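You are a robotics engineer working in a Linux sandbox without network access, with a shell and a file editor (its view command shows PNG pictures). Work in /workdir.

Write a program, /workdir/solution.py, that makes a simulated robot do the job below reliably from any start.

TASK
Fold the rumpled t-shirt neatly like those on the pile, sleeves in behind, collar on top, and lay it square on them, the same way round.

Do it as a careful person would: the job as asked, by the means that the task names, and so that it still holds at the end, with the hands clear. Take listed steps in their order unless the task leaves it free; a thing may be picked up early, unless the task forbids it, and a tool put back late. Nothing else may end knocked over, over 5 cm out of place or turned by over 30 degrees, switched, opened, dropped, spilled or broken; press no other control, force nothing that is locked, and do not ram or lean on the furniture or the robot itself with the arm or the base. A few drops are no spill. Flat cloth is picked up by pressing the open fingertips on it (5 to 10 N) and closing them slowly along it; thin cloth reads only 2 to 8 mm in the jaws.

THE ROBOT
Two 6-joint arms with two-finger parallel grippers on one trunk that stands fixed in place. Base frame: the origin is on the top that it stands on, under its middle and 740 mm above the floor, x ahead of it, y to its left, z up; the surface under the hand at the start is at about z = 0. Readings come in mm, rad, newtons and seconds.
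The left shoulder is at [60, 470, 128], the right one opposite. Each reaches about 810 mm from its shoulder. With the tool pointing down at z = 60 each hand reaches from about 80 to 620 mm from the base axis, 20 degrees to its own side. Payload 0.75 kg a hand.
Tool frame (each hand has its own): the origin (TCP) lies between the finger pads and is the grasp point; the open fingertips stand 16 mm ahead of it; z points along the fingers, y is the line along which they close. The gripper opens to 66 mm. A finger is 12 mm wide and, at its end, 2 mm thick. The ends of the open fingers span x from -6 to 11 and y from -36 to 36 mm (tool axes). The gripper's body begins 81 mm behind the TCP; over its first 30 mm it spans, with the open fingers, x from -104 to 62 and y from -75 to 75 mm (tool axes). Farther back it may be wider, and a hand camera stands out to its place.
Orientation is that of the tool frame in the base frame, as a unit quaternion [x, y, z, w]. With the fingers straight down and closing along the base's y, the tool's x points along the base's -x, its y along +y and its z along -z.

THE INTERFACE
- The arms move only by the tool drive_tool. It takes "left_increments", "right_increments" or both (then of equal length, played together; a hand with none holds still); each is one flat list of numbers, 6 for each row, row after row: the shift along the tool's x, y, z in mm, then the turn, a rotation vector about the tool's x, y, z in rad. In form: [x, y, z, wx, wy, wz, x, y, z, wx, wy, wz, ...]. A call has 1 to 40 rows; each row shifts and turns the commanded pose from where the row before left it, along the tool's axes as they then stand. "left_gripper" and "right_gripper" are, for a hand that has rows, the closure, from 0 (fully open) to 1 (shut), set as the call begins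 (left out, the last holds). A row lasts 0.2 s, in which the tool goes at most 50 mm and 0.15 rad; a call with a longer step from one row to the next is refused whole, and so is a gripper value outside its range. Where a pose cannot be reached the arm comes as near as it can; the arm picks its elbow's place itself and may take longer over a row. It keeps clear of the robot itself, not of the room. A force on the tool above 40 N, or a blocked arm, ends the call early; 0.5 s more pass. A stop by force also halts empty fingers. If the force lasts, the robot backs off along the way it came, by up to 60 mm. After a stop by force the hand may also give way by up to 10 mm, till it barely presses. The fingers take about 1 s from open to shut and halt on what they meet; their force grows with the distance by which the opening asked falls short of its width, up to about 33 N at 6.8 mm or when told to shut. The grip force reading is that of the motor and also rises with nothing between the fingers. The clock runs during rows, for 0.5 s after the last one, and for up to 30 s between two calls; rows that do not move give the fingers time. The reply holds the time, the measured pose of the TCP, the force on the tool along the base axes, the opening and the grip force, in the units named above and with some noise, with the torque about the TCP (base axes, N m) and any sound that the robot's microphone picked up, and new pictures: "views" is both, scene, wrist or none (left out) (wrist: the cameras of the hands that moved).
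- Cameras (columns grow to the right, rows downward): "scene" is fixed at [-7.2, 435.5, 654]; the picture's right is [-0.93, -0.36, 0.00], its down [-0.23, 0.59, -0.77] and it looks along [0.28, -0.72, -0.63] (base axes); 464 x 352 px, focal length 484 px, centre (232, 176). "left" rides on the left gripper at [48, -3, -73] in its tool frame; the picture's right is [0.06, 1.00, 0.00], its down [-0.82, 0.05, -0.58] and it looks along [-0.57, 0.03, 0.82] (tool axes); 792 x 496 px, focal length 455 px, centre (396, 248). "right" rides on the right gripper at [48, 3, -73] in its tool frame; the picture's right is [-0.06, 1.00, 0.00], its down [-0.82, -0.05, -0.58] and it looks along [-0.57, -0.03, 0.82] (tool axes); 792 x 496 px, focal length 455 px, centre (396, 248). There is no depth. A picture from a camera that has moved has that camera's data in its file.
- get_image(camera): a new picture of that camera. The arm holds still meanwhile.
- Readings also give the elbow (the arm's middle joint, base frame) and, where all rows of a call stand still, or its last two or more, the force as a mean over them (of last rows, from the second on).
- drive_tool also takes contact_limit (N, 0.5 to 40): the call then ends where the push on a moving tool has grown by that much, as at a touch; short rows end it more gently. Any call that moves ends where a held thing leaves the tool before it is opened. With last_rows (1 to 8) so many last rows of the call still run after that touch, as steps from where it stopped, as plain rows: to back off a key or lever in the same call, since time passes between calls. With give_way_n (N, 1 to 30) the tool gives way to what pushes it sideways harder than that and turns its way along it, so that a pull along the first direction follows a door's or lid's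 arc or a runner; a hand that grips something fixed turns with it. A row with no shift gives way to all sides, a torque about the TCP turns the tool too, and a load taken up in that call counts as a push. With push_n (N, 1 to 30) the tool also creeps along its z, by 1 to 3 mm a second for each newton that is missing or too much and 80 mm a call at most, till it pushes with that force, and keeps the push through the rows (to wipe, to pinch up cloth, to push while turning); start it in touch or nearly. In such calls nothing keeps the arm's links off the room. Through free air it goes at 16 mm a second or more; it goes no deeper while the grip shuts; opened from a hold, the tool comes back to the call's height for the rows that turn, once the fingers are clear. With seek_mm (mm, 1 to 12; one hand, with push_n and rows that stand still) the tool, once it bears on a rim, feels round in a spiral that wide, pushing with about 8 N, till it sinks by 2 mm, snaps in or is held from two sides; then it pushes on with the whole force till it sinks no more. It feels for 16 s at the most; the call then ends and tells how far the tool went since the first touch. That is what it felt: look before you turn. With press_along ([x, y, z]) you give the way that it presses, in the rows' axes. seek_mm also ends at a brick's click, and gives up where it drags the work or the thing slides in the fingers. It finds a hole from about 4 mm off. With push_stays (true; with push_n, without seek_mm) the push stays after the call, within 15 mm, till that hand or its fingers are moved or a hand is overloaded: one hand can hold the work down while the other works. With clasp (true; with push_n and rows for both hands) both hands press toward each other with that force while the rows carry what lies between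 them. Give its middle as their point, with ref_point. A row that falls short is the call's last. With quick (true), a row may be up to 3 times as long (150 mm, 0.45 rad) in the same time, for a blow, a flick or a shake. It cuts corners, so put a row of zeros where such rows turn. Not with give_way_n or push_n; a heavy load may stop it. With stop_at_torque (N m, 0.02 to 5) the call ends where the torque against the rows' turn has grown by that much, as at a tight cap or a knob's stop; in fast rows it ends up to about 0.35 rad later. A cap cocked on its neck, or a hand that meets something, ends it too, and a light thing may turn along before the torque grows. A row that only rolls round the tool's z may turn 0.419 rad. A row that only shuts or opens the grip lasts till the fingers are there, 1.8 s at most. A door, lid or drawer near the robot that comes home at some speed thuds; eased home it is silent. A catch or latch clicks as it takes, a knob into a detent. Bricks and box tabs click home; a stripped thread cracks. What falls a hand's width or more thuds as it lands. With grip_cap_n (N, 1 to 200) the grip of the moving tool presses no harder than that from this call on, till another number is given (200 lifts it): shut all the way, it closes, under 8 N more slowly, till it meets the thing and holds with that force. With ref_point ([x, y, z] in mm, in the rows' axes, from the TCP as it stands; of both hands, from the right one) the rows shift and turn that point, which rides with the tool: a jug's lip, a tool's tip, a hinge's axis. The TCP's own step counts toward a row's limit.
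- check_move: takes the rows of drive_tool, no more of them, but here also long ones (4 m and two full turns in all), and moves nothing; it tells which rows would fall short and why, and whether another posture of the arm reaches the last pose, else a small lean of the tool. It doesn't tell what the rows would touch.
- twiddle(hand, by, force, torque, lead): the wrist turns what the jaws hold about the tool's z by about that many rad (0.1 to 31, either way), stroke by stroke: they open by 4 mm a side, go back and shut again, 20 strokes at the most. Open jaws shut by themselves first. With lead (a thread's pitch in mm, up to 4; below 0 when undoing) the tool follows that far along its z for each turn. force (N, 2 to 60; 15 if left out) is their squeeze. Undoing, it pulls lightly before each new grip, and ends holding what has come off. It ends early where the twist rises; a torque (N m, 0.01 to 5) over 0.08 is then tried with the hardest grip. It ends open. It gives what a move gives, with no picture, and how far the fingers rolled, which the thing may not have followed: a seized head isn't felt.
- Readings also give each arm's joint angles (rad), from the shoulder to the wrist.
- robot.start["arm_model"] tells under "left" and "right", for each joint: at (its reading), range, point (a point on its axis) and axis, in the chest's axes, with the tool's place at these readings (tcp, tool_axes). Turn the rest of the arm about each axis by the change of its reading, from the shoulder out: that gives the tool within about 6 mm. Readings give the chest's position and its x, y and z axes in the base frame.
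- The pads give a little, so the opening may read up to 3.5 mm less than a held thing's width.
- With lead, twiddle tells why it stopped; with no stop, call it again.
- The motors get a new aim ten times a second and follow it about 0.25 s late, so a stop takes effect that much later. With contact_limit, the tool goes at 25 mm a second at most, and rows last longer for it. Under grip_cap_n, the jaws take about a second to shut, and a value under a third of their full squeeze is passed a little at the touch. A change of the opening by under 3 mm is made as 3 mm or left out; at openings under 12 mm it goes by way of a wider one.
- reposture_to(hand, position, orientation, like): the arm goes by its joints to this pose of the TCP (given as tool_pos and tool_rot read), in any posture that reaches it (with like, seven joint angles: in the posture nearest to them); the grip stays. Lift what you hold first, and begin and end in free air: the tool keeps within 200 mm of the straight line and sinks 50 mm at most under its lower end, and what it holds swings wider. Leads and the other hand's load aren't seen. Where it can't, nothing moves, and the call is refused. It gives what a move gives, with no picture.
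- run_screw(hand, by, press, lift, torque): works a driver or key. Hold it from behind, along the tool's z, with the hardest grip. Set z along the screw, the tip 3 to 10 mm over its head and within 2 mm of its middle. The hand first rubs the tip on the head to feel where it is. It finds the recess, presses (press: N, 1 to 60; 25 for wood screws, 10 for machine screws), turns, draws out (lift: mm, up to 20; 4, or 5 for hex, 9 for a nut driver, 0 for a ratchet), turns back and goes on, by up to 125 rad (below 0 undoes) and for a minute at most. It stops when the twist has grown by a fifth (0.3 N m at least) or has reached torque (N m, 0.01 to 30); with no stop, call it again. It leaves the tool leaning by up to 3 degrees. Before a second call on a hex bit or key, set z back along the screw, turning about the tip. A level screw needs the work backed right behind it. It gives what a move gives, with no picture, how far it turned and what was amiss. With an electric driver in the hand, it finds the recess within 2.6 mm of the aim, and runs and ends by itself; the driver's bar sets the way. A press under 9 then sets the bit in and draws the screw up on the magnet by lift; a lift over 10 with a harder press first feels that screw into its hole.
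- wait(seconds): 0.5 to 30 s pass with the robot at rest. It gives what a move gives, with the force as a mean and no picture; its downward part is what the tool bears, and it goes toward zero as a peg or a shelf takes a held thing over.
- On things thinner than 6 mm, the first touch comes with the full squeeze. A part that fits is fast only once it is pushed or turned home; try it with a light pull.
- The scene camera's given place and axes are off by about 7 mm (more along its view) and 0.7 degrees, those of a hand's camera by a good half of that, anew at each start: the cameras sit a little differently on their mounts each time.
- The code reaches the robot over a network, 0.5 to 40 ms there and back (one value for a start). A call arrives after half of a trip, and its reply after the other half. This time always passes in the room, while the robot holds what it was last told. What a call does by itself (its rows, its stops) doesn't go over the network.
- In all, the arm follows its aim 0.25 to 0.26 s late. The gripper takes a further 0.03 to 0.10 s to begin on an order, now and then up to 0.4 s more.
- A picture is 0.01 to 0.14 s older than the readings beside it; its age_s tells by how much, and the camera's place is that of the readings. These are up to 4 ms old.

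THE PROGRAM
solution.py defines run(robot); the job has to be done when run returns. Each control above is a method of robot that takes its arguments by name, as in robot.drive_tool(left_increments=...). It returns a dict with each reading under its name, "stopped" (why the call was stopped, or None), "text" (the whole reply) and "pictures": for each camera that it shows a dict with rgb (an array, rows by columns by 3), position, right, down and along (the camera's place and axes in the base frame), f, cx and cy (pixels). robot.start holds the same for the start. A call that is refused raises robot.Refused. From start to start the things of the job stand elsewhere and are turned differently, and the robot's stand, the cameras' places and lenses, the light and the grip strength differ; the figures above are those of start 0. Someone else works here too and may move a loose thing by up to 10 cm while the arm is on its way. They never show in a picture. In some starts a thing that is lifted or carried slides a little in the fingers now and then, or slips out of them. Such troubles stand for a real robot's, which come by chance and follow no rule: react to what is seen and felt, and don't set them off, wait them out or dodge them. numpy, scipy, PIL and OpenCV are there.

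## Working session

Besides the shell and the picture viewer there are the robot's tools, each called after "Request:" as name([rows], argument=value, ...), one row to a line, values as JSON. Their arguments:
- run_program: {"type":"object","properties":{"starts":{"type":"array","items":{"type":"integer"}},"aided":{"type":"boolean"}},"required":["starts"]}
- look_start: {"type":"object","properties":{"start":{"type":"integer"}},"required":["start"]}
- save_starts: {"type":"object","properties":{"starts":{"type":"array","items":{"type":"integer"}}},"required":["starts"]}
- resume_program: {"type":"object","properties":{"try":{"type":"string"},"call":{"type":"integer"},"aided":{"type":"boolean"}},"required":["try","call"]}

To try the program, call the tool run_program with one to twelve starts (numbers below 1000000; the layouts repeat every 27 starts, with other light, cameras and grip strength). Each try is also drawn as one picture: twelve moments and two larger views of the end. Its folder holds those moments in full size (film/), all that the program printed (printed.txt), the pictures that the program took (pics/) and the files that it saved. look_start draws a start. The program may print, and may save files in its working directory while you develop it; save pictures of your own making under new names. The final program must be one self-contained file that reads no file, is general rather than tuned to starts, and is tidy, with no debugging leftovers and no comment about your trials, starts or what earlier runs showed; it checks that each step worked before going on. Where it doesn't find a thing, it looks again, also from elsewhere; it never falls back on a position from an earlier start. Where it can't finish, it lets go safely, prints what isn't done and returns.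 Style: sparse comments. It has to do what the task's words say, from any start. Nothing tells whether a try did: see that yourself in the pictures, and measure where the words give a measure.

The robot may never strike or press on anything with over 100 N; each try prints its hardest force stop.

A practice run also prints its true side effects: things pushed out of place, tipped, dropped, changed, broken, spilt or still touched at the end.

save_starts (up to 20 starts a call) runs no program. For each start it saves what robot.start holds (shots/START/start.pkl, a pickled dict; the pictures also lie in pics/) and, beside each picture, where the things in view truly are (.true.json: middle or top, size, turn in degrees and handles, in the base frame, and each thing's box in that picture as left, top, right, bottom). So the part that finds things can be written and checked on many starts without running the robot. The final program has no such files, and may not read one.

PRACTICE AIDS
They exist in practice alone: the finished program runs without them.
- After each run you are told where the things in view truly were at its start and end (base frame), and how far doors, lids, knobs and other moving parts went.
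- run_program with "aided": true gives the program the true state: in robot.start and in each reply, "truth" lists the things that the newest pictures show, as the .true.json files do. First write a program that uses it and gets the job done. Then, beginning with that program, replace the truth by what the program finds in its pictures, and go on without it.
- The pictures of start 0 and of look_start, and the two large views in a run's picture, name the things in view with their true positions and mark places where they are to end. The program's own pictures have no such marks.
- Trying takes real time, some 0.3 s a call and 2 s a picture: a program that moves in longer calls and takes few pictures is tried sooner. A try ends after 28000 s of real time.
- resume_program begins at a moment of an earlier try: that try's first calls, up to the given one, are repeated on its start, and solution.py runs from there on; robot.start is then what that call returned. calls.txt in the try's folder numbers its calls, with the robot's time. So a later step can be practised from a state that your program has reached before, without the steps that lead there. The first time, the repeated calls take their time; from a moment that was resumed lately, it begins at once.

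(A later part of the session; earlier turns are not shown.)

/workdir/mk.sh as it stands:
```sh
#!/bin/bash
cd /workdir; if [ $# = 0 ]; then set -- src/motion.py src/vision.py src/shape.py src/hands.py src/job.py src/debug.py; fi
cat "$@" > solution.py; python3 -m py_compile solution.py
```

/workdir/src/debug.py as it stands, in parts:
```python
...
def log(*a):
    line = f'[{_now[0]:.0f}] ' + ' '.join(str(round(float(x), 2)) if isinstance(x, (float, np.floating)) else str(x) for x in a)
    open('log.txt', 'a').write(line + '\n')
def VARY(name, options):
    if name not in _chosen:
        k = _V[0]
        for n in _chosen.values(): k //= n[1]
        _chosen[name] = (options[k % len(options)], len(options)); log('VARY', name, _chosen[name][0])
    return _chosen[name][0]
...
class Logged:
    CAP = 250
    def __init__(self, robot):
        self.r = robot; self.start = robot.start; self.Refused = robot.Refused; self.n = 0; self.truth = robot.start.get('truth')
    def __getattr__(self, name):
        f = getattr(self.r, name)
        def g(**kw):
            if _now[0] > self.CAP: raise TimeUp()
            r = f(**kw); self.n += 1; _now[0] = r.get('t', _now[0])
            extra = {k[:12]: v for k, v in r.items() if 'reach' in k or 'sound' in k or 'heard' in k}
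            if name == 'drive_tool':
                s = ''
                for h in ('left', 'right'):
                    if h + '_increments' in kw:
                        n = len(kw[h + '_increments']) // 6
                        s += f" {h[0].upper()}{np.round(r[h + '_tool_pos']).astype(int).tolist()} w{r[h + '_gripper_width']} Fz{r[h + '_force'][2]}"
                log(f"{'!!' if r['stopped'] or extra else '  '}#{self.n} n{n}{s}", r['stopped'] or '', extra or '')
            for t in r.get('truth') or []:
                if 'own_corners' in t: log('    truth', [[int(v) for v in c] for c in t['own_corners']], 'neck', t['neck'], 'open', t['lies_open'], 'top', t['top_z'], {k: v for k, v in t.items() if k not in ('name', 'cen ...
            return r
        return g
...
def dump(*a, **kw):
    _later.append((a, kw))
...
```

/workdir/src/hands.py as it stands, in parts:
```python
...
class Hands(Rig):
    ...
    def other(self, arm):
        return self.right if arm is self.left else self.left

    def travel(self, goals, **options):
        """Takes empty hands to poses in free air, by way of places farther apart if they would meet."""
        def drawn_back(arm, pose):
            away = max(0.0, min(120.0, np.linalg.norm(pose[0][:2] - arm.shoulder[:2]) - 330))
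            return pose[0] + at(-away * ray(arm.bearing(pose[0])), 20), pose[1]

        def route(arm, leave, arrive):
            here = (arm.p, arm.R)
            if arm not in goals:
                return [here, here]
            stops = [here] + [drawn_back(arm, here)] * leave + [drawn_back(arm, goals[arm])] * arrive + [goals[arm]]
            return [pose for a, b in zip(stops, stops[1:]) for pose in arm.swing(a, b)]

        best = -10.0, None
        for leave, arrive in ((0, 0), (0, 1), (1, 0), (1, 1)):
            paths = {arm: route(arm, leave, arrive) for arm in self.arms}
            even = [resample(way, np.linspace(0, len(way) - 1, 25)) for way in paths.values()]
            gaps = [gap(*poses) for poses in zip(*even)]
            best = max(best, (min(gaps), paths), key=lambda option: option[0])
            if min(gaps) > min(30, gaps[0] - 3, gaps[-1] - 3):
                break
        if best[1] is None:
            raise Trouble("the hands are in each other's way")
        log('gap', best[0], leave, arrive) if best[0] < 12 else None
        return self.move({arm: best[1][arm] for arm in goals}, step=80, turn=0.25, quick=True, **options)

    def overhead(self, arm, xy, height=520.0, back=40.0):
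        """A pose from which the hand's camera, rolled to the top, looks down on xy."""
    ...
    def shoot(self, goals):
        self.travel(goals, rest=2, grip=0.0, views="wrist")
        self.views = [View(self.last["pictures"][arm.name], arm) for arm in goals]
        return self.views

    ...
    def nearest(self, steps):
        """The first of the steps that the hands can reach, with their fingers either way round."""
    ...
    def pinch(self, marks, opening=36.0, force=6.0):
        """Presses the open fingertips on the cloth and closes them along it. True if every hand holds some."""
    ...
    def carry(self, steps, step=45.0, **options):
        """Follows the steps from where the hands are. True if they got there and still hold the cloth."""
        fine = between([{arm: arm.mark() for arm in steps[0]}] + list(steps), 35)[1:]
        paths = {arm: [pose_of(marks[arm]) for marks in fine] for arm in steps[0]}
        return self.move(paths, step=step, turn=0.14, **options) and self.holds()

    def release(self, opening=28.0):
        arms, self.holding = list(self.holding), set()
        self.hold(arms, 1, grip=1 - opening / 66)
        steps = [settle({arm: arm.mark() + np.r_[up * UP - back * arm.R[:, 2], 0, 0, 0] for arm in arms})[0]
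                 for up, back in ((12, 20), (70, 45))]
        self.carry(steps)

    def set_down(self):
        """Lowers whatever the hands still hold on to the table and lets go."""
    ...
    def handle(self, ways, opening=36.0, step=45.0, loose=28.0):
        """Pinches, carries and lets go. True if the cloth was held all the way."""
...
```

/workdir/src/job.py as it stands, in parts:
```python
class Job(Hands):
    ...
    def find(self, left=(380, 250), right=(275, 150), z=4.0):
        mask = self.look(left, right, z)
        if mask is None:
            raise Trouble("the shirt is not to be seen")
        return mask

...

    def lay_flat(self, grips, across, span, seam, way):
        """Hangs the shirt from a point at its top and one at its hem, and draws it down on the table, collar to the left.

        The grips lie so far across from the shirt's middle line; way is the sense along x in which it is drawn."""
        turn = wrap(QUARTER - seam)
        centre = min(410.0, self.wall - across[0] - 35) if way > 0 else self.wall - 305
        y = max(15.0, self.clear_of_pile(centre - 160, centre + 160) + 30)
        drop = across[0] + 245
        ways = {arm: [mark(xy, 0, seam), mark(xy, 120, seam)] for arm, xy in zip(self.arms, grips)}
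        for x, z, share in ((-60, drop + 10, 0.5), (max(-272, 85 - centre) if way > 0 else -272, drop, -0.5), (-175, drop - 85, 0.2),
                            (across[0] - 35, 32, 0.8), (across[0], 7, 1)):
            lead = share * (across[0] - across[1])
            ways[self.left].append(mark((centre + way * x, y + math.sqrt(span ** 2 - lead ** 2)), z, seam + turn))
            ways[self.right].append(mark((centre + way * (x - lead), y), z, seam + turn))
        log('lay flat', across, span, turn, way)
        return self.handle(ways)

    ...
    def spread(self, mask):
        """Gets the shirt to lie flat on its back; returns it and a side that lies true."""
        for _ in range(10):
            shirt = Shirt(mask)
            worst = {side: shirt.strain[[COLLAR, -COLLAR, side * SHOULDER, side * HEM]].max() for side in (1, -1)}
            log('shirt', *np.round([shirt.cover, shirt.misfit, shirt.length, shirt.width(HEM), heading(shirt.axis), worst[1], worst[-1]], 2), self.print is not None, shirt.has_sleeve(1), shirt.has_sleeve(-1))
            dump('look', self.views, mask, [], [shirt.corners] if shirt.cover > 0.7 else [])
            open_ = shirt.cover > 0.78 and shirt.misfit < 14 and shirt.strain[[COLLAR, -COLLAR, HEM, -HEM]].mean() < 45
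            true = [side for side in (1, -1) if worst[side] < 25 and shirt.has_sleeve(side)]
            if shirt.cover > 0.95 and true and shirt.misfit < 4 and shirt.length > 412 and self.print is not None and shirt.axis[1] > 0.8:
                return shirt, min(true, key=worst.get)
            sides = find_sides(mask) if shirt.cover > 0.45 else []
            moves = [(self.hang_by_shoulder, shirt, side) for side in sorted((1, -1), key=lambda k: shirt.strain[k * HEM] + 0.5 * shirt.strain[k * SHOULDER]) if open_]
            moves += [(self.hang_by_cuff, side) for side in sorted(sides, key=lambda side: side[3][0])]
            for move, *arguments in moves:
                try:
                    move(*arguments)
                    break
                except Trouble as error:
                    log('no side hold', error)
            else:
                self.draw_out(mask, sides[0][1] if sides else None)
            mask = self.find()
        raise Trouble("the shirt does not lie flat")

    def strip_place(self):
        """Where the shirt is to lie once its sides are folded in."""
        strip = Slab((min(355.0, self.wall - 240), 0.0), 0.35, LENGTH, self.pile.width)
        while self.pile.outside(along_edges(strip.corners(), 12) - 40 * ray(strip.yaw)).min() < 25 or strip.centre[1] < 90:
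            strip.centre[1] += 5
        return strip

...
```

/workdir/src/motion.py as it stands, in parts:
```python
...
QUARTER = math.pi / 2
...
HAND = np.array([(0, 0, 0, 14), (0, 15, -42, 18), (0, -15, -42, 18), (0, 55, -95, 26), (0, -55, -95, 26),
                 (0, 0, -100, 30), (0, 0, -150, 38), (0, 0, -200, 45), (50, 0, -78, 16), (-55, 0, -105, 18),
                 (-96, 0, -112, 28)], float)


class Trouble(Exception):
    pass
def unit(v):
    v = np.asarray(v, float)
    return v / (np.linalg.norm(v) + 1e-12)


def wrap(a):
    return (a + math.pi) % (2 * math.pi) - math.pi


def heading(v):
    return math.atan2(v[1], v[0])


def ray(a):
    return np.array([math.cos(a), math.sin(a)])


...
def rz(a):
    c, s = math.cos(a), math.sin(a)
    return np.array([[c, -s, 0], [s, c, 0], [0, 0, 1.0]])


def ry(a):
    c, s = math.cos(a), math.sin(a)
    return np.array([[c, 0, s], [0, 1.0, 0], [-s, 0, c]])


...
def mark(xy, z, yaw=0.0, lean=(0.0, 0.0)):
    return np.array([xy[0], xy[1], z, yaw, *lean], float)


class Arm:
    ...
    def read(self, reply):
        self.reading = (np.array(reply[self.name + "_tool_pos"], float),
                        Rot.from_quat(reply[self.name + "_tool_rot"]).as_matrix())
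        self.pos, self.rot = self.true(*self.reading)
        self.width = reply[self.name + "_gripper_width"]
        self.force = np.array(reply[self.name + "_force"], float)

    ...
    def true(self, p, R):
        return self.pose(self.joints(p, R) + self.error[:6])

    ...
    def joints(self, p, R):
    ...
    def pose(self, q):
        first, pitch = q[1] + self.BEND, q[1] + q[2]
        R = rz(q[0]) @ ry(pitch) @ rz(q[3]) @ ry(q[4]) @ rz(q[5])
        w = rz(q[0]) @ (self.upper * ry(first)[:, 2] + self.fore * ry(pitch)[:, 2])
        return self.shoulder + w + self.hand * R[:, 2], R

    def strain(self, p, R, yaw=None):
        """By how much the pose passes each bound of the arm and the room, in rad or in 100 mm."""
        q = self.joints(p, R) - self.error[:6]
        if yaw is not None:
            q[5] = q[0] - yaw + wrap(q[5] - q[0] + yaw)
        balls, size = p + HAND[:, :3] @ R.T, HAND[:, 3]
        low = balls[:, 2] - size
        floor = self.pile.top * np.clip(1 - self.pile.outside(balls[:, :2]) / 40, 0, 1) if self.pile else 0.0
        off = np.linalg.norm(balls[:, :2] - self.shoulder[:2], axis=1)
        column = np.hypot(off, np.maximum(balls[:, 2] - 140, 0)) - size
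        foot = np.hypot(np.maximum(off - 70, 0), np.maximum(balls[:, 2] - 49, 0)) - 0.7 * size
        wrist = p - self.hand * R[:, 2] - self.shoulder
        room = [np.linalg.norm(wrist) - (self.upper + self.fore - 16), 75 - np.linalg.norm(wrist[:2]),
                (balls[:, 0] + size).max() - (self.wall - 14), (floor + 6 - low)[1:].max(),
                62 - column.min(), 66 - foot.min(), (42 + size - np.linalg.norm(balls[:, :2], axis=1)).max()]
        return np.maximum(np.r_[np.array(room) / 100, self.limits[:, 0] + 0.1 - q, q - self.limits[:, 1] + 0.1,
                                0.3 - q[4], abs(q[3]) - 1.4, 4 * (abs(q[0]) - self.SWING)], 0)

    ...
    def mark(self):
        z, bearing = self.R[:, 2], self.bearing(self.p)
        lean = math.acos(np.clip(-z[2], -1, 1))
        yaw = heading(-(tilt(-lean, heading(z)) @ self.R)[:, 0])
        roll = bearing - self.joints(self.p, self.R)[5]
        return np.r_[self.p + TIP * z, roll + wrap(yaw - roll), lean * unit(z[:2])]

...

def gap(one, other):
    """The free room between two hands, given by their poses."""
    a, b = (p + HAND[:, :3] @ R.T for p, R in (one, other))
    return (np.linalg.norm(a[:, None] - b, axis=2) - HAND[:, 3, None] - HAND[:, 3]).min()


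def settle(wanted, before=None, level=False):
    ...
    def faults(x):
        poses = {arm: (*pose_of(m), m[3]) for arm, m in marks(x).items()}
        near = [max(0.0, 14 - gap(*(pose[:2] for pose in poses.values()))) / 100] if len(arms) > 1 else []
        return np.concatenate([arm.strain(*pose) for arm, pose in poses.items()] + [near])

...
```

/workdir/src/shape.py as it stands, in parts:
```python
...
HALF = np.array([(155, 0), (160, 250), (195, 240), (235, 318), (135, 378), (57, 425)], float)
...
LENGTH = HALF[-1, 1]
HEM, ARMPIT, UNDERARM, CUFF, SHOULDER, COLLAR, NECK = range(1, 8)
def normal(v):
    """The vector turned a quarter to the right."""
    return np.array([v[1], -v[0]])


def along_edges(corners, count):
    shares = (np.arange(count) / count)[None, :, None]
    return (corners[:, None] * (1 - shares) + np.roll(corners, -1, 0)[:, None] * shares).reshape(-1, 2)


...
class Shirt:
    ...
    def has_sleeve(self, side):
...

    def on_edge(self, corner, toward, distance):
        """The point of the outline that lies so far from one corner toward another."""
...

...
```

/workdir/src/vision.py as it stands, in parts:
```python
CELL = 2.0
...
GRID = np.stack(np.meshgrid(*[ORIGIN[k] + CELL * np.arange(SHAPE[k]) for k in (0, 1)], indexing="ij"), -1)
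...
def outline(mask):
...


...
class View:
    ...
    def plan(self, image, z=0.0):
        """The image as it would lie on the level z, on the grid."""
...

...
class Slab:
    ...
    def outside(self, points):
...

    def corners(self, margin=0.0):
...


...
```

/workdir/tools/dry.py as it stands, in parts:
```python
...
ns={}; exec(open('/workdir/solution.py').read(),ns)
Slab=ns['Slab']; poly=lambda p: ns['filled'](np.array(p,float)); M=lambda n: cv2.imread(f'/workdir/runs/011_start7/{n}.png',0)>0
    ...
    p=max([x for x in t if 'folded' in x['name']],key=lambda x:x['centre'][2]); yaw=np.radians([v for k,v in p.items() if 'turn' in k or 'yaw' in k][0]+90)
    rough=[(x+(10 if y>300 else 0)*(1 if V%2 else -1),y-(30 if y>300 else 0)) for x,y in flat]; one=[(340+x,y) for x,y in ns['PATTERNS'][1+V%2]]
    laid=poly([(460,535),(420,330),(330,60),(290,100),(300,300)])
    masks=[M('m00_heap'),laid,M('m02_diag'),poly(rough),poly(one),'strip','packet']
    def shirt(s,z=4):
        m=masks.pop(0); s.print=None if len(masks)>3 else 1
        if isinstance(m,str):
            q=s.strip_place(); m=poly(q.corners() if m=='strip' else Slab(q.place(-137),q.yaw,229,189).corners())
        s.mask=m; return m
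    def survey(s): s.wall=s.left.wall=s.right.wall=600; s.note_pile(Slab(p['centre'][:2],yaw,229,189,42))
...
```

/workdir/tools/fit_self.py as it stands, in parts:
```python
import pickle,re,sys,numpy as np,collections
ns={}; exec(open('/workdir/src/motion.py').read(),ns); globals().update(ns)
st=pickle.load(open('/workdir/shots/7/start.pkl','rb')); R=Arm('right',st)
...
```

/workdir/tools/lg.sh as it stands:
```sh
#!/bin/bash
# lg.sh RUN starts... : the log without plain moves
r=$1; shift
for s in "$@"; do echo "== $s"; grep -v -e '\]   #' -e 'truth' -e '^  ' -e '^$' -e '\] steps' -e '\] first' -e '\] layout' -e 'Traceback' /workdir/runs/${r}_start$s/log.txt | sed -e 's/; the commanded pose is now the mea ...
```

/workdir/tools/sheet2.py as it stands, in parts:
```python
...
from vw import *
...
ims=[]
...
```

View /workdir/view/b.png

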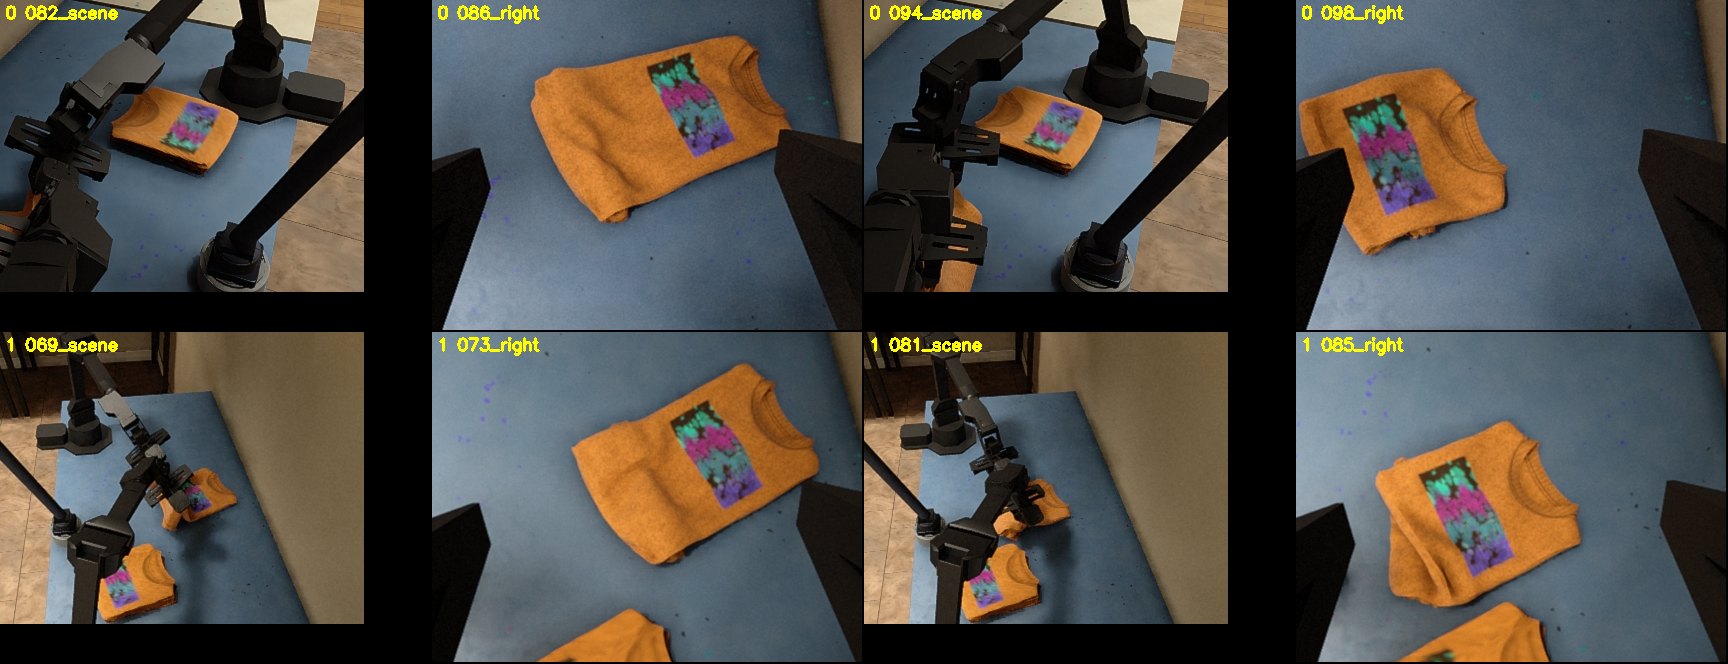

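```bash
cd /workdir && mkdir -p src_019 && cp src/* src_019/ && python3 - <<'E'
s=open('src/job.py').read()
a=s.index('    def strip_place'); 
s=s[:a]+'''    def fold_first(self, shirt, side):
        """Lifts the shirt along one side's fold, so that this side drops behind, and lays it down on its front."""
        upper, lower = self.pile.width / 2 + 5, self.pile.width / 2 - 5
        shoulder = shirt.on_edge(side * COLLAR, side * SHOULDER, (upper - HALF[-1, 0]) * 1.17) - 22 * shirt.axis
        hem = shirt.on_edge(side * HEM, -side * HEM, HALF[0, 0] - lower) + 16 * shirt.axis
        dump('line', self.views, shirt.mask, [shoulder, hem], [shirt.corners]); log('line', side, np.linalg.norm(shoulder - hem))
        return self.lay_flat((shoulder, hem), (upper, lower), 376, heading(shoulder - hem), -side, 0.6)

    def fold_second(self, mask, side):
        """Lays the other side over the back, by its cuff and its hem's corner."""
        edge, axis = outline(mask), ray(QUARTER)
        for _ in range(2):
            along, across = GRID[mask] @ axis, GRID[mask] @ (side * normal(axis))
            rows = np.array([(a, across[np.abs(along - a) < 5].min()) for a in np.linspace(along.min() + 40, along.max() - 70, 12)])
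            slope, crease = np.polyfit(*rows.T, 1)
            crooked = np.abs(rows[:, 1] - slope * rows[:, 0] - crease).max()
            out, axis = side * normal(axis), unit(axis + slope * side * normal(axis))
        cuff = edge[np.argmax(edge @ (out + 0.35 * axis))] - 13 * out - 17 * axis
        hem = edge[np.argmax(edge @ (out - axis))] - 14 * out + 15 * axis
        ways = {}
        for arm, xy, width in ((self.left, cuff, self.pile.width - 8), (self.right, hem, self.pile.width - 22)):
            flap = xy @ out - (crease + slope * xy @ axis) - width
            log('flap', arm.name, flap, 'crooked', crooked)
            ways[arm] = [mark(xy - (flap - 10) * (1 - math.cos(s)) * out, 0.72 * flap * math.sin(s) + 14 * math.sqrt(s / math.pi), heading(axis), 0.7 * s / math.pi * out)
                         for s in np.linspace(0, math.pi, 7)]
        dump('half', self.views, mask, [cuff, hem, ways[self.left][-1], ways[self.right][-1]])
        return self.handle(ways, 36, 24)

    def find_strip(self, mask, axis):
        """The rectangle of a shirt whose sides are folded in."""
        points = GRID[mask]
        for _ in range(3):
            along, across = points @ axis, points @ normal(axis)
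            rows = np.array([(a, row.min(), row.max()) for a in np.linspace(along.min() + 30, along.max() - 55, 14)
                             for row in [across[np.abs(along - a) < 5]]])
            turned, axis = axis, unit(axis + np.polyfit(rows[:, 0], rows[:, 1:].mean(1), 1)[0] * normal(axis))
        middle, width = np.median(rows[:, 1:].mean(1)), np.median(rows[:, 2] - rows[:, 1]) + CELL
        start = np.median([along[np.abs(across - middle - c) < 5].min() for c in np.linspace(-0.3, 0.3, 7) * width])
        end = np.percentile(along, 99.8)
        log('rows', np.round(rows[:, 2] - rows[:, 1]).astype(int).tolist())
        return Slab(turned * (start + end) / 2 + normal(turned) * middle, heading(turned), end - start, width)

    def strip_place(self):
        """Where both hands can reach both ends of the shirt once its sides are folded in."""
        strip = Slab((min(335.0, self.wall - 250), 100.0), 2.85, LENGTH, self.pile.width)
        while self.pile.outside(along_edges(strip.corners(), 12)).min() < 40:
            strip.centre[1] += 5
        return strip

    def turn_strip(self, mask, strip, place):
        """Slides the strip round by its two ends."""
        local = strip.local(GRID[mask])
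        spine = local[np.abs(local[:, 1]) < 7, 0]
        ways = {}
        for arm, along, pull in ((self.left, spine.max() - 15, -4), (self.right, spine.min() + 15, 4)):
            ways[arm] = [mark(strip.place(along), 0, strip.yaw + QUARTER)]
            for share, z in ((0, 22), (0.25, 24), (0.5, 24), (0.75, 24), (1, 22), (1, 10)):
                slab = Slab(strip.centre + share * (place.centre - strip.centre), strip.yaw + share * wrap(place.yaw - strip.yaw), 0, 0)
                ways[arm].append(mark(slab.place(along + pull), z, slab.yaw + QUARTER))
        dump('strip', self.views, mask, [way[0] for way in ways.values()], [strip.corners()], z=10.0); log('strip', strip.length, strip.width, strip.yaw, strip.centre)
        return self.handle(ways, 36, 30)

    def edges(self, mask, slab, along, inset):
        """How far to the left of the slab's middle line each hand takes the edge on its own side."""
        local = slab.local(GRID[mask])
        row = local[np.abs(local[:, 0] - along) < 10, 1]
        sides = np.percentile(row, 99.5) - inset, np.percentile(row, 0.5) + inset
        return dict(zip(self.arms, sides if math.cos(slab.yaw) > 0 else sides[::-1]))

    def fold_across(self, mask, strip):
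        """Takes one end by its two edges and turns it over on to the other."""
        first = VARY('first', ('hem', 'collar')); lean = VARY('lean', (0.25, 0.55))
        top, bottom = strip.length / 2, -strip.length / 2
        start, end = (bottom + 22, top - 44 - 22) if first == 'hem' else (top - 55, bottom + 55 - 44)
        way, ways = np.sign(end - start), {}
        sides = self.edges(mask, strip, start, 12)
        shift = np.mean(list(self.edges(mask, strip, np.clip(end, bottom + 25, top), 0).values())) - np.mean(list(sides.values()))
        for arm, across in sides.items():
            inwards = arm.side * ray(strip.yaw + QUARTER)
            ways[arm] = [mark(strip.place(start, across), 4 + 22 * math.sin(lean), strip.yaw, lean * inwards)]
            for share in np.linspace(0, 1, 10)[1:]:
                s = share * math.pi
                ways[arm].append(mark(strip.place(start + (end - start) * (1 - math.cos(s)) / 2, across + shift * share),
                                      0.4 * abs(end - start) * math.sin(s) + 12 + 18 * share, strip.yaw - way * arm.side * s, 0.75 * inwards))
        dump('turned', self.views, mask, [way[k] for way in ways.values() for k in (0, -1)], [strip.corners()], z=10.0); log('strip', strip.length, strip.width, strip.yaw, strip.centre)
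        steps = self.plan(ways)
        log('steps', *[np.round(np.r_[s[self.left], s[self.right]], 1).tolist() for s in (steps[0], steps[len(steps) // 2], steps[-1])])
        half = len(steps) * 2 // 3
        ok = self.pinch(steps[0], 42) and self.carry(steps[1:half], 30, views='scene') and self.carry(steps[half:], 25)
        self.release(32) if ok else self.set_down()
        return first == 'hem'

    def stack(self, mask, packet):
        """Takes the packet by both edges at the shoulders, all layers together, and lays it on the pile."""
        pile, inset, lean = self.pile, 72.0, VARY('lean', (0.25, 0.55))
        along, hang = packet.length / 2 - inset, packet.length - inset
        sides = self.edges(mask, packet, along, 13)
        over = math.cos(packet.yaw) < 0
        facing, high = wrap(packet.yaw + math.pi * over), pile.top + hang + 35
        half = abs(sides[self.left] - sides[self.right]) / 2
        middle = packet.place(along, np.mean(list(sides.values())))

        def held(xy, yaw, z, rolled=1.0, lean=0.7):
            return {arm: mark(xy + arm.side * half * ray(yaw + QUARTER), z, facing + wrap(yaw - facing) + over * rolled * math.pi * arm.side,
                              -arm.side * lean * ray(yaw + QUARTER)) for arm in self.arms}

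        first = self.nearest([held(pile.place(short - packet.length / 2 - 12), pile.yaw, high) for short in range(0, 100, 12)])
        last = self.nearest([held(pile.place(along - short), pile.yaw, pile.top + 26) for short in range(0, 60, 8)])
        start, end = (pile.local(step[self.left][:2])[0] for step in (first, last))
        lifted = middle - 90 * ray(packet.yaw)
        path = [held(middle, facing, 4 + 22 * math.sin(lean), 0, lean), held(middle - 8 * ray(packet.yaw), facing, 60, 0.1),
                held(lifted, facing, high, 0.5), {arm: m - (0, 0, 0, over * arm.side * QUARTER, 0, 0) for arm, m in first.items()},
                held(pile.place(max(start + 15, 30 - packet.length / 2)), pile.yaw, high - 50, 0.65), held(pile.place(end - 25), pile.yaw, pile.top + 46, 0.9), last]
        dump('packet', self.views, mask, list(path[0].values()), [packet.corners()], z=16.0); log('packet', packet.length, packet.width, packet.yaw, 'lean', lean); log('lay from', start, 'to', end)
        steps = self.plan({arm: [step[arm] for step in path] for arm in self.arms})
        log('steps', *[np.round(np.r_[s[self.left], s[self.right]], 1).tolist() for s in (steps[0], steps[-4], steps[-1])])
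        lift = min(i for i, step in enumerate(steps) if step[self.left][2] > high - 1) + 1
        ok = self.pinch(steps[0], 48) and self.carry(steps[1:lift], 30, views='scene') and self.carry(steps[lift:], 28)
        self.release(40) if ok else self.set_down()
        return ok

    def run(self):
        self.survey()
        shirt, side = self.spread(self.shirt())
        self.fold_first(shirt, side)
        self.fold_second(self.find(), side)
        mask, place = self.find(z=8.0), self.strip_place()
        self.turn_strip(mask, self.find_strip(mask, ray(QUARTER)), place)
        mask = self.find(place.place(-60, -60), place.place(60, 20), 8.0)
        over = self.fold_across(mask, self.find_strip(mask, ray(place.yaw)))
        middle = place.place(100 if over else -100)
        mask = self.find(middle + (30, 50), middle + (0, -30), 16.0)
        self.stack(mask, self.find_strip(mask, ray(place.yaw) * (1 if over else -1)))
        self.shoot({self.right: self.overhead(self.right, self.pile.centre + [0, 40], 480, 100), self.left: self.overhead(self.left, self.pile.centre + [40, 40], 450, 330)})
        dump('done', self.views[:1], None, [], [self.pile.corners()], z=58.0)
        log('pile', self.pile.centre, self.pile.yaw, self.pile.length, self.pile.width, self.pile.top)
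'''
s=s.replace("def lay_flat(self, grips, across, span, seam, way):","def lay_flat(self, grips, across, span, seam, way, lean=0.0):")
s=s.replace("""            ways[self.left].append(mark((centre + way * x, y + math.sqrt(span ** 2 - lead ** 2)), z, seam + turn))
            ways[self.right].append(mark((centre + way * (x - lead), y), z, seam + turn))""","""            back = (-way * lean * (z < 40), 0)
            ways[self.left].append(mark((centre + way * x, y + math.sqrt(span ** 2 - lead ** 2)), z, seam + turn, back))
            ways[self.right].append(mark((centre + way * (x - lead), y), z, seam + turn, back))""")
s=s.replace("return shirt, min(true, key=worst.get)","return shirt, true[0]")
open('src/job.py','w').write(s)
s=open('tools/dry.py').read()
s=s.replace("masks=[M('m00_heap'),laid,M('m02_diag'),poly(rough),poly(one),'strip','packet']","""sd=-1 if V%2 else 1; x0=295 if sd>0 else 410
    masks=[M('m00_heap'),laid,M('m02_diag'),poly(rough),poly(one),poly([(x0+sd*max(x,-94),y) for x,y in ns['PATTERNS'][0]]),poly([(x0+np.clip(x,-90,90),y) for x,y in ns['PATTERNS'][0]]),'strip','packet']""")
s=s.replace("None if len(masks)>3 else 1","1 if len(masks) in (4,5) else None").replace("q.place(-137),q.yaw,229,189","q.place(103 if ns['_chosen']['first'][0]=='hem' else -126),q.yaw,218,185").replace("one=[(340+x,y) for x,y in ns['PATTERNS'][1+V%2]]","one=[(340+x,y) for x,y in ns['PATTERNS'][1+V%2]]")
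s=s.replace("sd=-1 if V%2 else 1","sd=-1 if V%3==1 else 1").replace("['PATTERNS'][1+V%2]","['PATTERNS'][1+(V%3==1)]")
open('tools/dry.py','w').write(s)
E
./mk.sh && timeout 560 python3 tools/dry.py 0 1 -v 2>&1 | grep -v '#' | cut -c1-330 | tail -60
```

```text
layout 0
shirt 0.27 80.93 418.31 304.09 0.52 15.79 20.79 False False True
span 490
shirt 0.7 4.05 362.48 223.29 -2.32 93.29 158.17 False False True
lay flat (221, 142) 293.07 -1.03 1.0
shirt 0.92 0.6 397.26 309.48 1.6 16.52 21.91 True True True
lay flat (120, 133) 358 -0.03 1
shirt 1.01 0.67 426.14 309.98 1.57 1.58 1.58 True True False
line 1 362.14
lay flat (99.5, 89.5) 376 0.03 -1
flap left 134.0 crooked 0.0
flap right 67.0 crooked 0.0
rows [180, 180, 180, 180, 180, 180, 180, 180, 180, 180, 180, 180, 180, 180]
strip 422.0 182.0 1.57 [296. 211.]
rows [192, 191, 191, 191, 192, 191, 191, 191, 191, 191, 192, 191, 191, 191]
VARY first hem
VARY lean 0.25
strip 426.63 193.18 2.85 [335.27624257  99.90196539]
steps [542.3, 124.4, 9.4, -0.3, 0.5, -0.4, 494.8, -34.4, 9.4, -0.3, 0.2, 0.2] [352.0, 181.4, 155.4, -2.0, -0.2, -0.7, 304.4, 22.6, 155.4, 1.5, 0.2, 0.7] [217.9, 221.5, 30.0, -3.2, -0.1, -0.4, 170.4, 62.8, 30.0, 2.9, 0.0, 0.7]
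rows [186, 185, 186, 186, 186, 186, 186, 186, 186, 186, 187, 186, 187, 186]
packet 219.54 188.1 2.85 lean 0.25
lay from -121.77 to 37.77
ENDED Traceback (most recent call last):
  File "<string>", line 1189, in run
  File "<string>", line 1111, in run
  File "<string>", line 1093, in stack
  File "<string>", line 794, in plan
  File "<string>", line 790, in plan
  File "<string>", line 202, in settle
Trouble: the left hand cannot get to [  64. -180.  225.] and the right hand cannot get to [  44. -338.  225.]

ended Trouble the left hand cannot get to [  64. -180.  225.] and the right hand cannot get to [  44. -338.  225.]
0 [ 175. -274.] -0.12 bad 0 t 149 gap 10 cpu 3.6 []
layout 1
shirt 0.27 80.93 418.31 304.09 0.52 15.79 20.79 False False True
span 490
shirt 0.7 4.05 362.48 223.29 -2.32 93.29 158.17 False False True
lay flat (221, 142) 293.07 -1.03 1.0
shirt 0.92 0.62 397.19 309.5 1.55 20.86 16.03 True True True
lay flat (120, 133) 358 0.02 1
shirt 1.01 0.63 426.67 309.8 1.57 1.47 1.47 True False True
line -1 362.14
lay flat (99.5, 89.5) 376 -0.03 1
flap left 134.0 crooked 0.0
flap right 67.0 crooked 0.0
rows [180, 180, 180, 180, 180, 180, 180, 180, 180, 180, 180, 180, 180, 180]
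strip 422.0 182.0 1.57 [410. 211.]
rows [192, 191, 191, 191, 192, 191, 191, 191, 191, 191, 192, 191, 191, 191]
VARY first collar
VARY lean 0.25
strip 426.63 193.18 2.85 [335.27624257  99.90196539]
steps [207.4, 224.7, 9.4, -0.3, -0.1, -0.2, 159.8, 65.9, 9.4, 2.9, -0.1, 0.3] [410.1, 164.0, 164.1, 1.5, -0.2, -0.7, 362.6, 5.2, 164.1, 1.1, 0.2, 0.7] [552.9, 121.3, 30.0, 2.8, 0.3, -0.7, 505.3, -37.5, 30.0, -0.3, 0.3, 0.7]
rows [188, 187, 187, 187, 187, 187, 187, 187, 187, 187, 187, 187, 187, 187]
packet 219.18 189.36 -0.29 lean 0.25
lay from -121.59 to 37.59
steps [514.1, 129.7, 9.4, -3.4, -0.1, -0.2, 468.7, -23.1, 9.4, -0.3, 0.1, 0.2] [90.5, -139.6, 174.2, -2.9, -0.5, -0.8, 131.7, -293.6, 174.2, 0.3, -0.2, 0.7] [203.7, -109.3, 68.0, -2.9, 0.1, -0.7, 244.9, -263.2, 68.0, 0.3, -0.2, 0.7]
pile [ 188. -196.] 0.26 229 189 42
1 [ 188. -196.] 0.26 bad 0 t 175 gap 10 cpu 4.3 []
```

```bash
cd /workdir && python3 - <<'E'
s=open('src/job.py').read()
s=s.replace("""held(lifted, facing, high, 0.5), {arm: m - (0, 0, 0, over * arm.side * QUARTER, 0, 0) for arm, m in first.items()},
                held(pile.place(max(start + 15, 30 - packet.length / 2)), pile.yaw, high - 50, 0.65), held(pile.place(end - 25), pile.yaw, pile.top + 46, 0.9), last]""",
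"""held(lifted, facing, high, 0.5), held((lifted + pile.centre) / 2, facing, high), first,
                held(pile.place(max(start + 15, 30 - packet.length / 2)), pile.yaw, high - 50), held(pile.place(end - 25), pile.yaw, pile.top + 46), last]""")
open('src/job.py','w').write(s)
E
sed -i 's/CAP = 250/CAP = 275/' src/debug.py; ./mk.sh && (timeout 560 python3 tools/dry.py 0 1 2 3 4 5 6 7 8 9 10 11 12 13 14 15 16 17 18 19 20 21 22 2>&1 | grep -v -e '^  File' -e '^$' -e ENDED -e '^Trouble' | cut -c1-200 | tail -60)
```

```text
0 [ 175. -274.] -0.12 bad 0 t 172 gap 10 cpu 3.6 [(-122, 38)]
1 [ 188. -196.] 0.26 bad 0 t 175 gap 10 cpu 4.4 [(-122, 38)]
2 [ 249. -203.] 0.4 bad 0 t 172 gap 10 cpu 3.6 [(-122, 38)]
3 [ 217. -230.] -0.37 bad 0 t 169 gap 10 cpu 3.4 [(-122, 38)]
4 [ 215. -231.] 0.37 bad 0 t 170 gap 10 cpu 3.8 [(-122, 38)]
5 [ 281. -337.] 0.03 bad 0 t 176 gap 10 cpu 3.9 [(-122, 38)]
6 [ 234. -166.] 0.51 bad 0 t 168 gap 32 cpu 3.7 [(-122, 38)]
7 [ 122. -178.] 0.12 bad 0 t 168 gap 10 cpu 3.9 [(-110, 38)]
8 [ 308. -294.] -0.51 bad 0 t 176 gap 10 cpu 3.5 [(-122, 38)]
9 [ 144. -256.] -0.05 bad 0 t 172 gap 10 cpu 3.9 [(-122, 38)]
10 [ 270. -272.] 0.33 bad 0 t 168 gap 10 cpu 3.8 [(-122, 38)]
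11 [ 295. -307.] 0.16 bad 0 t 171 gap 10 cpu 3.7 [(-122, 38)]
12 [ 210. -279.] -0.19 bad 0 t 173 gap 10 cpu 3.6 [(-122, 38)]
13 [ 227. -234.] -0.42 bad 0 t 173 gap 10 cpu 4.1 [(-122, 38)]
14 [ 186. -212.] -0.44 bad 0 t 171 gap 10 cpu 3.5 [(-122, 38)]
15 [ 213. -181.] 0.37 bad 0 t 168 gap 10 cpu 3.5 [(-122, 38)]
16 [ 177. -183.] 0.26 bad 0 t 175 gap 10 cpu 3.7 [(-122, 38)]
17 [ 201. -214.] 0.26 bad 0 t 172 gap 10 cpu 4.0 [(-122, 38)]
18 [ 246. -284.] -0.31 bad 0 t 169 gap 10 cpu 3.6 [(-122, 38)]
19 [ 256. -220.] 0.02 bad 0 t 167 gap 10 cpu 3.6 [(-122, 38)]
20 [ 254. -276.] 0.38 bad 0 t 170 gap 10 cpu 3.4 [(-122, 38)]
21 [ 236. -271.] 0.28 bad 0 t 173 gap 10 cpu 3.9 [(-122, 38)]
22 [ 234. -202.] -0.12 bad 0 t 164 gap 10 cpu 3.6 [(-122, 38)]
```

```bash
cd /workdir && W=230 tools/lg.sh 019 3 10; python3 tools/sheet2.py 019 look@1:,side,shoulder 3,10 70 640 -80 560 0.62 9; grep -B12 '!!#32' runs/019_start3/log.txt | grep '#' | cut -c1-120
```

```text
== 3
[15] shirt 0.27 40.87 390.16 114.3 0.03 246.73 63.32 False True False
[41] span 451.27
[66] shirt 0.59 5.85 346.21 208.38 -2.32 108.68 176.61 False False True
[66] lay flat (221, 142) 290.0 1.62 -1.0
[66] gap 5.07 1 1
[85] !!#32 n39 L[447, 6, 131] w4.0 Fz2.2 R[261, 78, 116] w6.0 Fz-5.4  {'right hand o': 'row 4 (row 4: the arm would meet the other arm; short by 14.0 mm and 0.087 rad)'}
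[89] gap -3.08 1 1
[94] shirt 0.42 45.48 353.32 354.5 2.91 58.17 153.26 False True False
[115] span 391.38
[138] shirt 0.52 5.79 314.11 39.08 2.37 252.74 154.88 True True False
[138] lay flat (221, 142) 290.0 -0.61 -1.0
[164] shirt 0.82 2.64 390.6 213.89 1.4 61.19 58.39 True True True
[164] lay flat (120, 133) 358 0.17 -1
[194] shirt 0.97 2.91 419.95 275.25 1.57 28.42 19.0 True True False
[194] lay flat (120, 133) 358 0.0 -1
[222] shirt 0.94 1.7 426.63 251.88 1.58 47.91 14.26 True True False
[222] lay flat (120, 133) 358 -0.01 -1
[248] shirt 0.95 1.42 429.16 252.76 1.56 47.86 15.42 True True False
[248] lay flat (120, 133) 358 0.01 -1
[248] no side hold the left hand cannot get to [152. 384.   0.] and the right hand cannot get to [152.  30.   0.]
[248] lay flat (120, 133) 358 0.01 1
<run_path>.TimeUp
== 10
[15] shirt 0.28 82.0 419.89 306.15 0.45 13.48 21.43 False False True
[36] span 454.05
[61] shirt 0.42 62.57 421.83 312.31 -2.54 17.89 11.54 False True False
[87] span 474.24
[112] shirt 0.6 44.36 423.18 304.04 -1.39 5.13 6.32 False False True
[112] lay flat (221, 142) 305.0 2.93 -1.0
[112] no side hold the left hand cannot get to [271.  26.   0.] and the right hand cannot get to [284. 324.   0.]
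[133] span 447.52
[160] shirt 0.73 6.25 369.18 340.55 -1.37 129.32 38.25 False True False
[179] span 490
[202] shirt 0.5 36.81 436.67 168.06 -2.27 43.33 141.55 False False True
[202] lay flat (221, 142) 290.0 -0.84 1.0
[227] shirt 0.75 6.42 366.99 357.73 0.43 84.94 72.44 True True False
[227] lay flat (221, 142) 305.0 -0.42 -1.0
[252] shirt 0.9 3.77 369.46 284.37 1.45 102.12 53.42 True True True
[252] lay flat (221, 142) 305.0 -0.07 -1.0
<run_path>.TimeUp
24
[73]   #26 n2 L[455, -14, 41] w36.0 Fz0.9 R[258, 85, 40] w35.8 Fz3.5  
[74]   #27 n5 L[460, -16, 26] w36.0 Fz1.3 R[258, 86, 25] w35.8 Fz3.7  
[75]   #28 n2 L[461, -16, 23] w36.0 Fz4.1 R[259, 88, 20] w35.8 Fz4.4  
[76]   #29 n3 L[465, -19, 23] w36.0 Fz7.8 R[259, 88, 18] w35.5 Fz10.1  
[78]   #30 n3 L[466, -20, 23] w36.0 Fz9.8 R[259, 88, 18] w35.5 Fz10.4  
[83]   #31 n2 L[470, -20, 22] w4.2 Fz9.6 R[259, 88, 18] w6.5 Fz8.2  
[85] !!#32 n39 L[447, 6, 131] w4.0 Fz2.2 R[261, 78, 116] w6.0 Fz-5.4  {'right hand o': 'row 4 (row 4: the arm would meet
```

View /workdir/view/a.png

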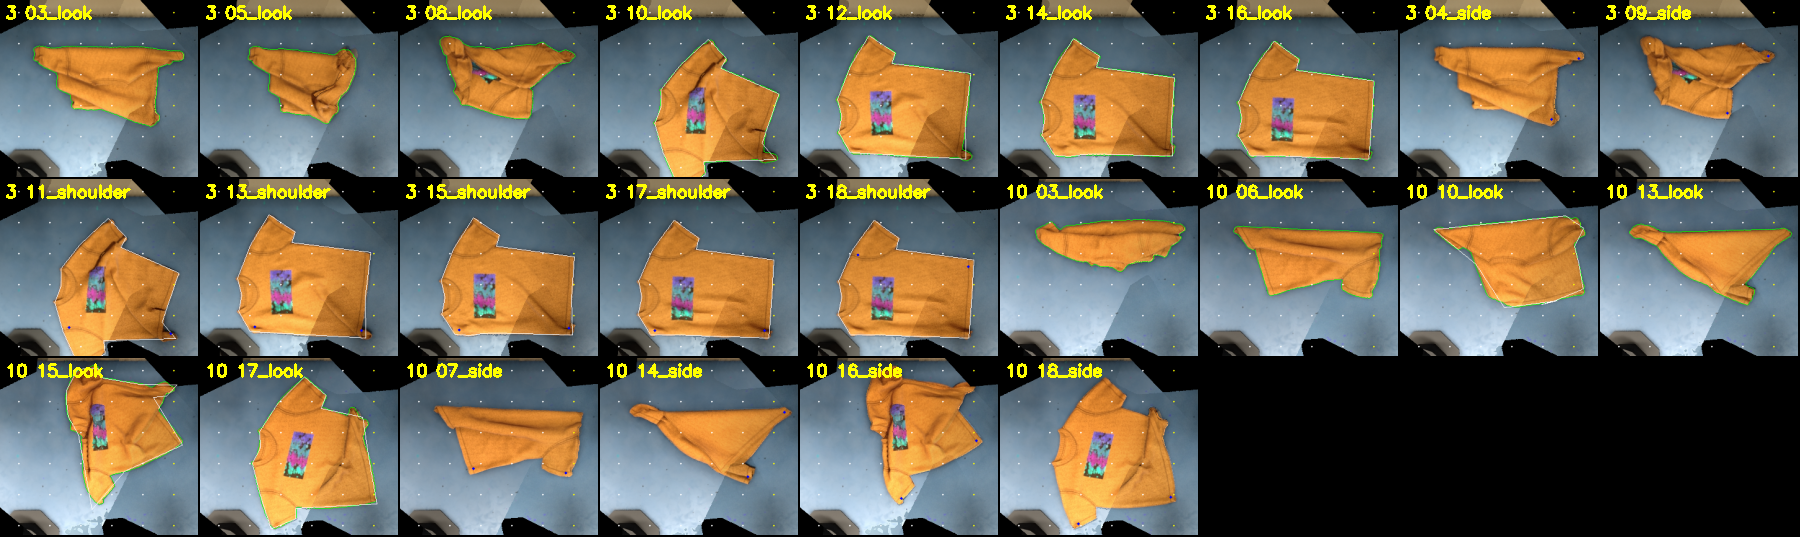

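```bash
cd /workdir && grep -n "gap(" src/*.py tools/fake.py && python3 - <<'E'
def sub(f,a,b):
    s=open(f).read(); assert s.count(a)>=1,(f,a); open(f,'w').write(s.replace(a,b))
sub('src/motion.py','''def gap(one, other):
    """The free room between two hands, given by their poses."""
    a, b = (p + HAND[:, :3] @ R.T for p, R in (one, other))
    return (np.linalg.norm(a[:, None] - b, axis=2) - HAND[:, 3, None] - HAND[:, 3]).min()
''','''def gap(poses):
    """The free room between the two arms, given the pose of each."""
    a, b = (arm.balls(*pose[:2]) for arm, pose in poses.items())
    size = np.r_[HAND[:, 3], FOREARM[:, 1]]
    return (np.linalg.norm(a[:, None] - b, axis=2) - size[:, None] - size).min()
''')
sub('src/motion.py','''                 (-96, 0, -112, 28)], float)
''','''                 (-96, 0, -112, 28)], float)
# The forearm as balls: share of the way from the wrist to the elbow, and radius.
FOREARM = np.array([(0.2, 42), (0.4, 38), (0.6, 38), (0.8, 38)])
''')
sub('src/motion.py','''    def strain(self, p, R, yaw=None):''','''    def balls(self, p, R):
        q, wrist = self.joints(p, R), p - self.hand * R[:, 2]
        elbow = self.shoulder + self.upper * rz(q[0]) @ ry(q[1] + self.BEND)[:, 2]
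        return np.vstack([p + HAND[:, :3] @ R.T, wrist + FOREARM[:, :1] * (elbow - wrist)])

    def strain(self, p, R, yaw=None):''')
sub('src/motion.py',"gap(*(pose[:2] for pose in poses.values()))","gap(poses)")
sub('src/hands.py',"gaps = [gap(*poses) for poses in zip(*even)]","gaps = [gap(dict(zip(paths, poses))) for poses in zip(*even)]")
sub('src/job.py',"worst[side] < 25 and shirt.has_sleeve(side)]","worst[side] < (22 if shirt.has_sleeve(-side) else 35) and shirt.has_sleeve(side)]")
sub('src/job.py',"shirt.cover > 0.95 and true","shirt.cover > 0.93 and true")
sub('src/job.py',"key=lambda k: shirt.strain[k * HEM] + 0.5 * shirt.strain[k * SHOULDER])","key=lambda k: shirt.strain[k * HEM] + 0.5 * shirt.strain[k * SHOULDER] - 60 * shirt.has_sleeve(k))")
E
grep -n "gap" tools/fake.py
```

```text
src/hands.py:41:            gaps = [gap(*poses) for poses in zip(*even)]
src/motion.py:171:def gap(one, other):
src/motion.py:188:        near = [max(0.0, 14 - gap(*(pose[:2] for pose in poses.values()))) / 100] if len(arms) > 1 else []
8:        s.arms={h:ns['Arm'](h,s.start) for h in('left','right')}; s.t=0; s.w={'left':66,'right':66}; s.bad=0; s.mingap=999
19:            g=s.ns['gap'](*[(a.p,a.R) for a in s.arms.values()]); s.mingap=min(s.mingap,g)
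```

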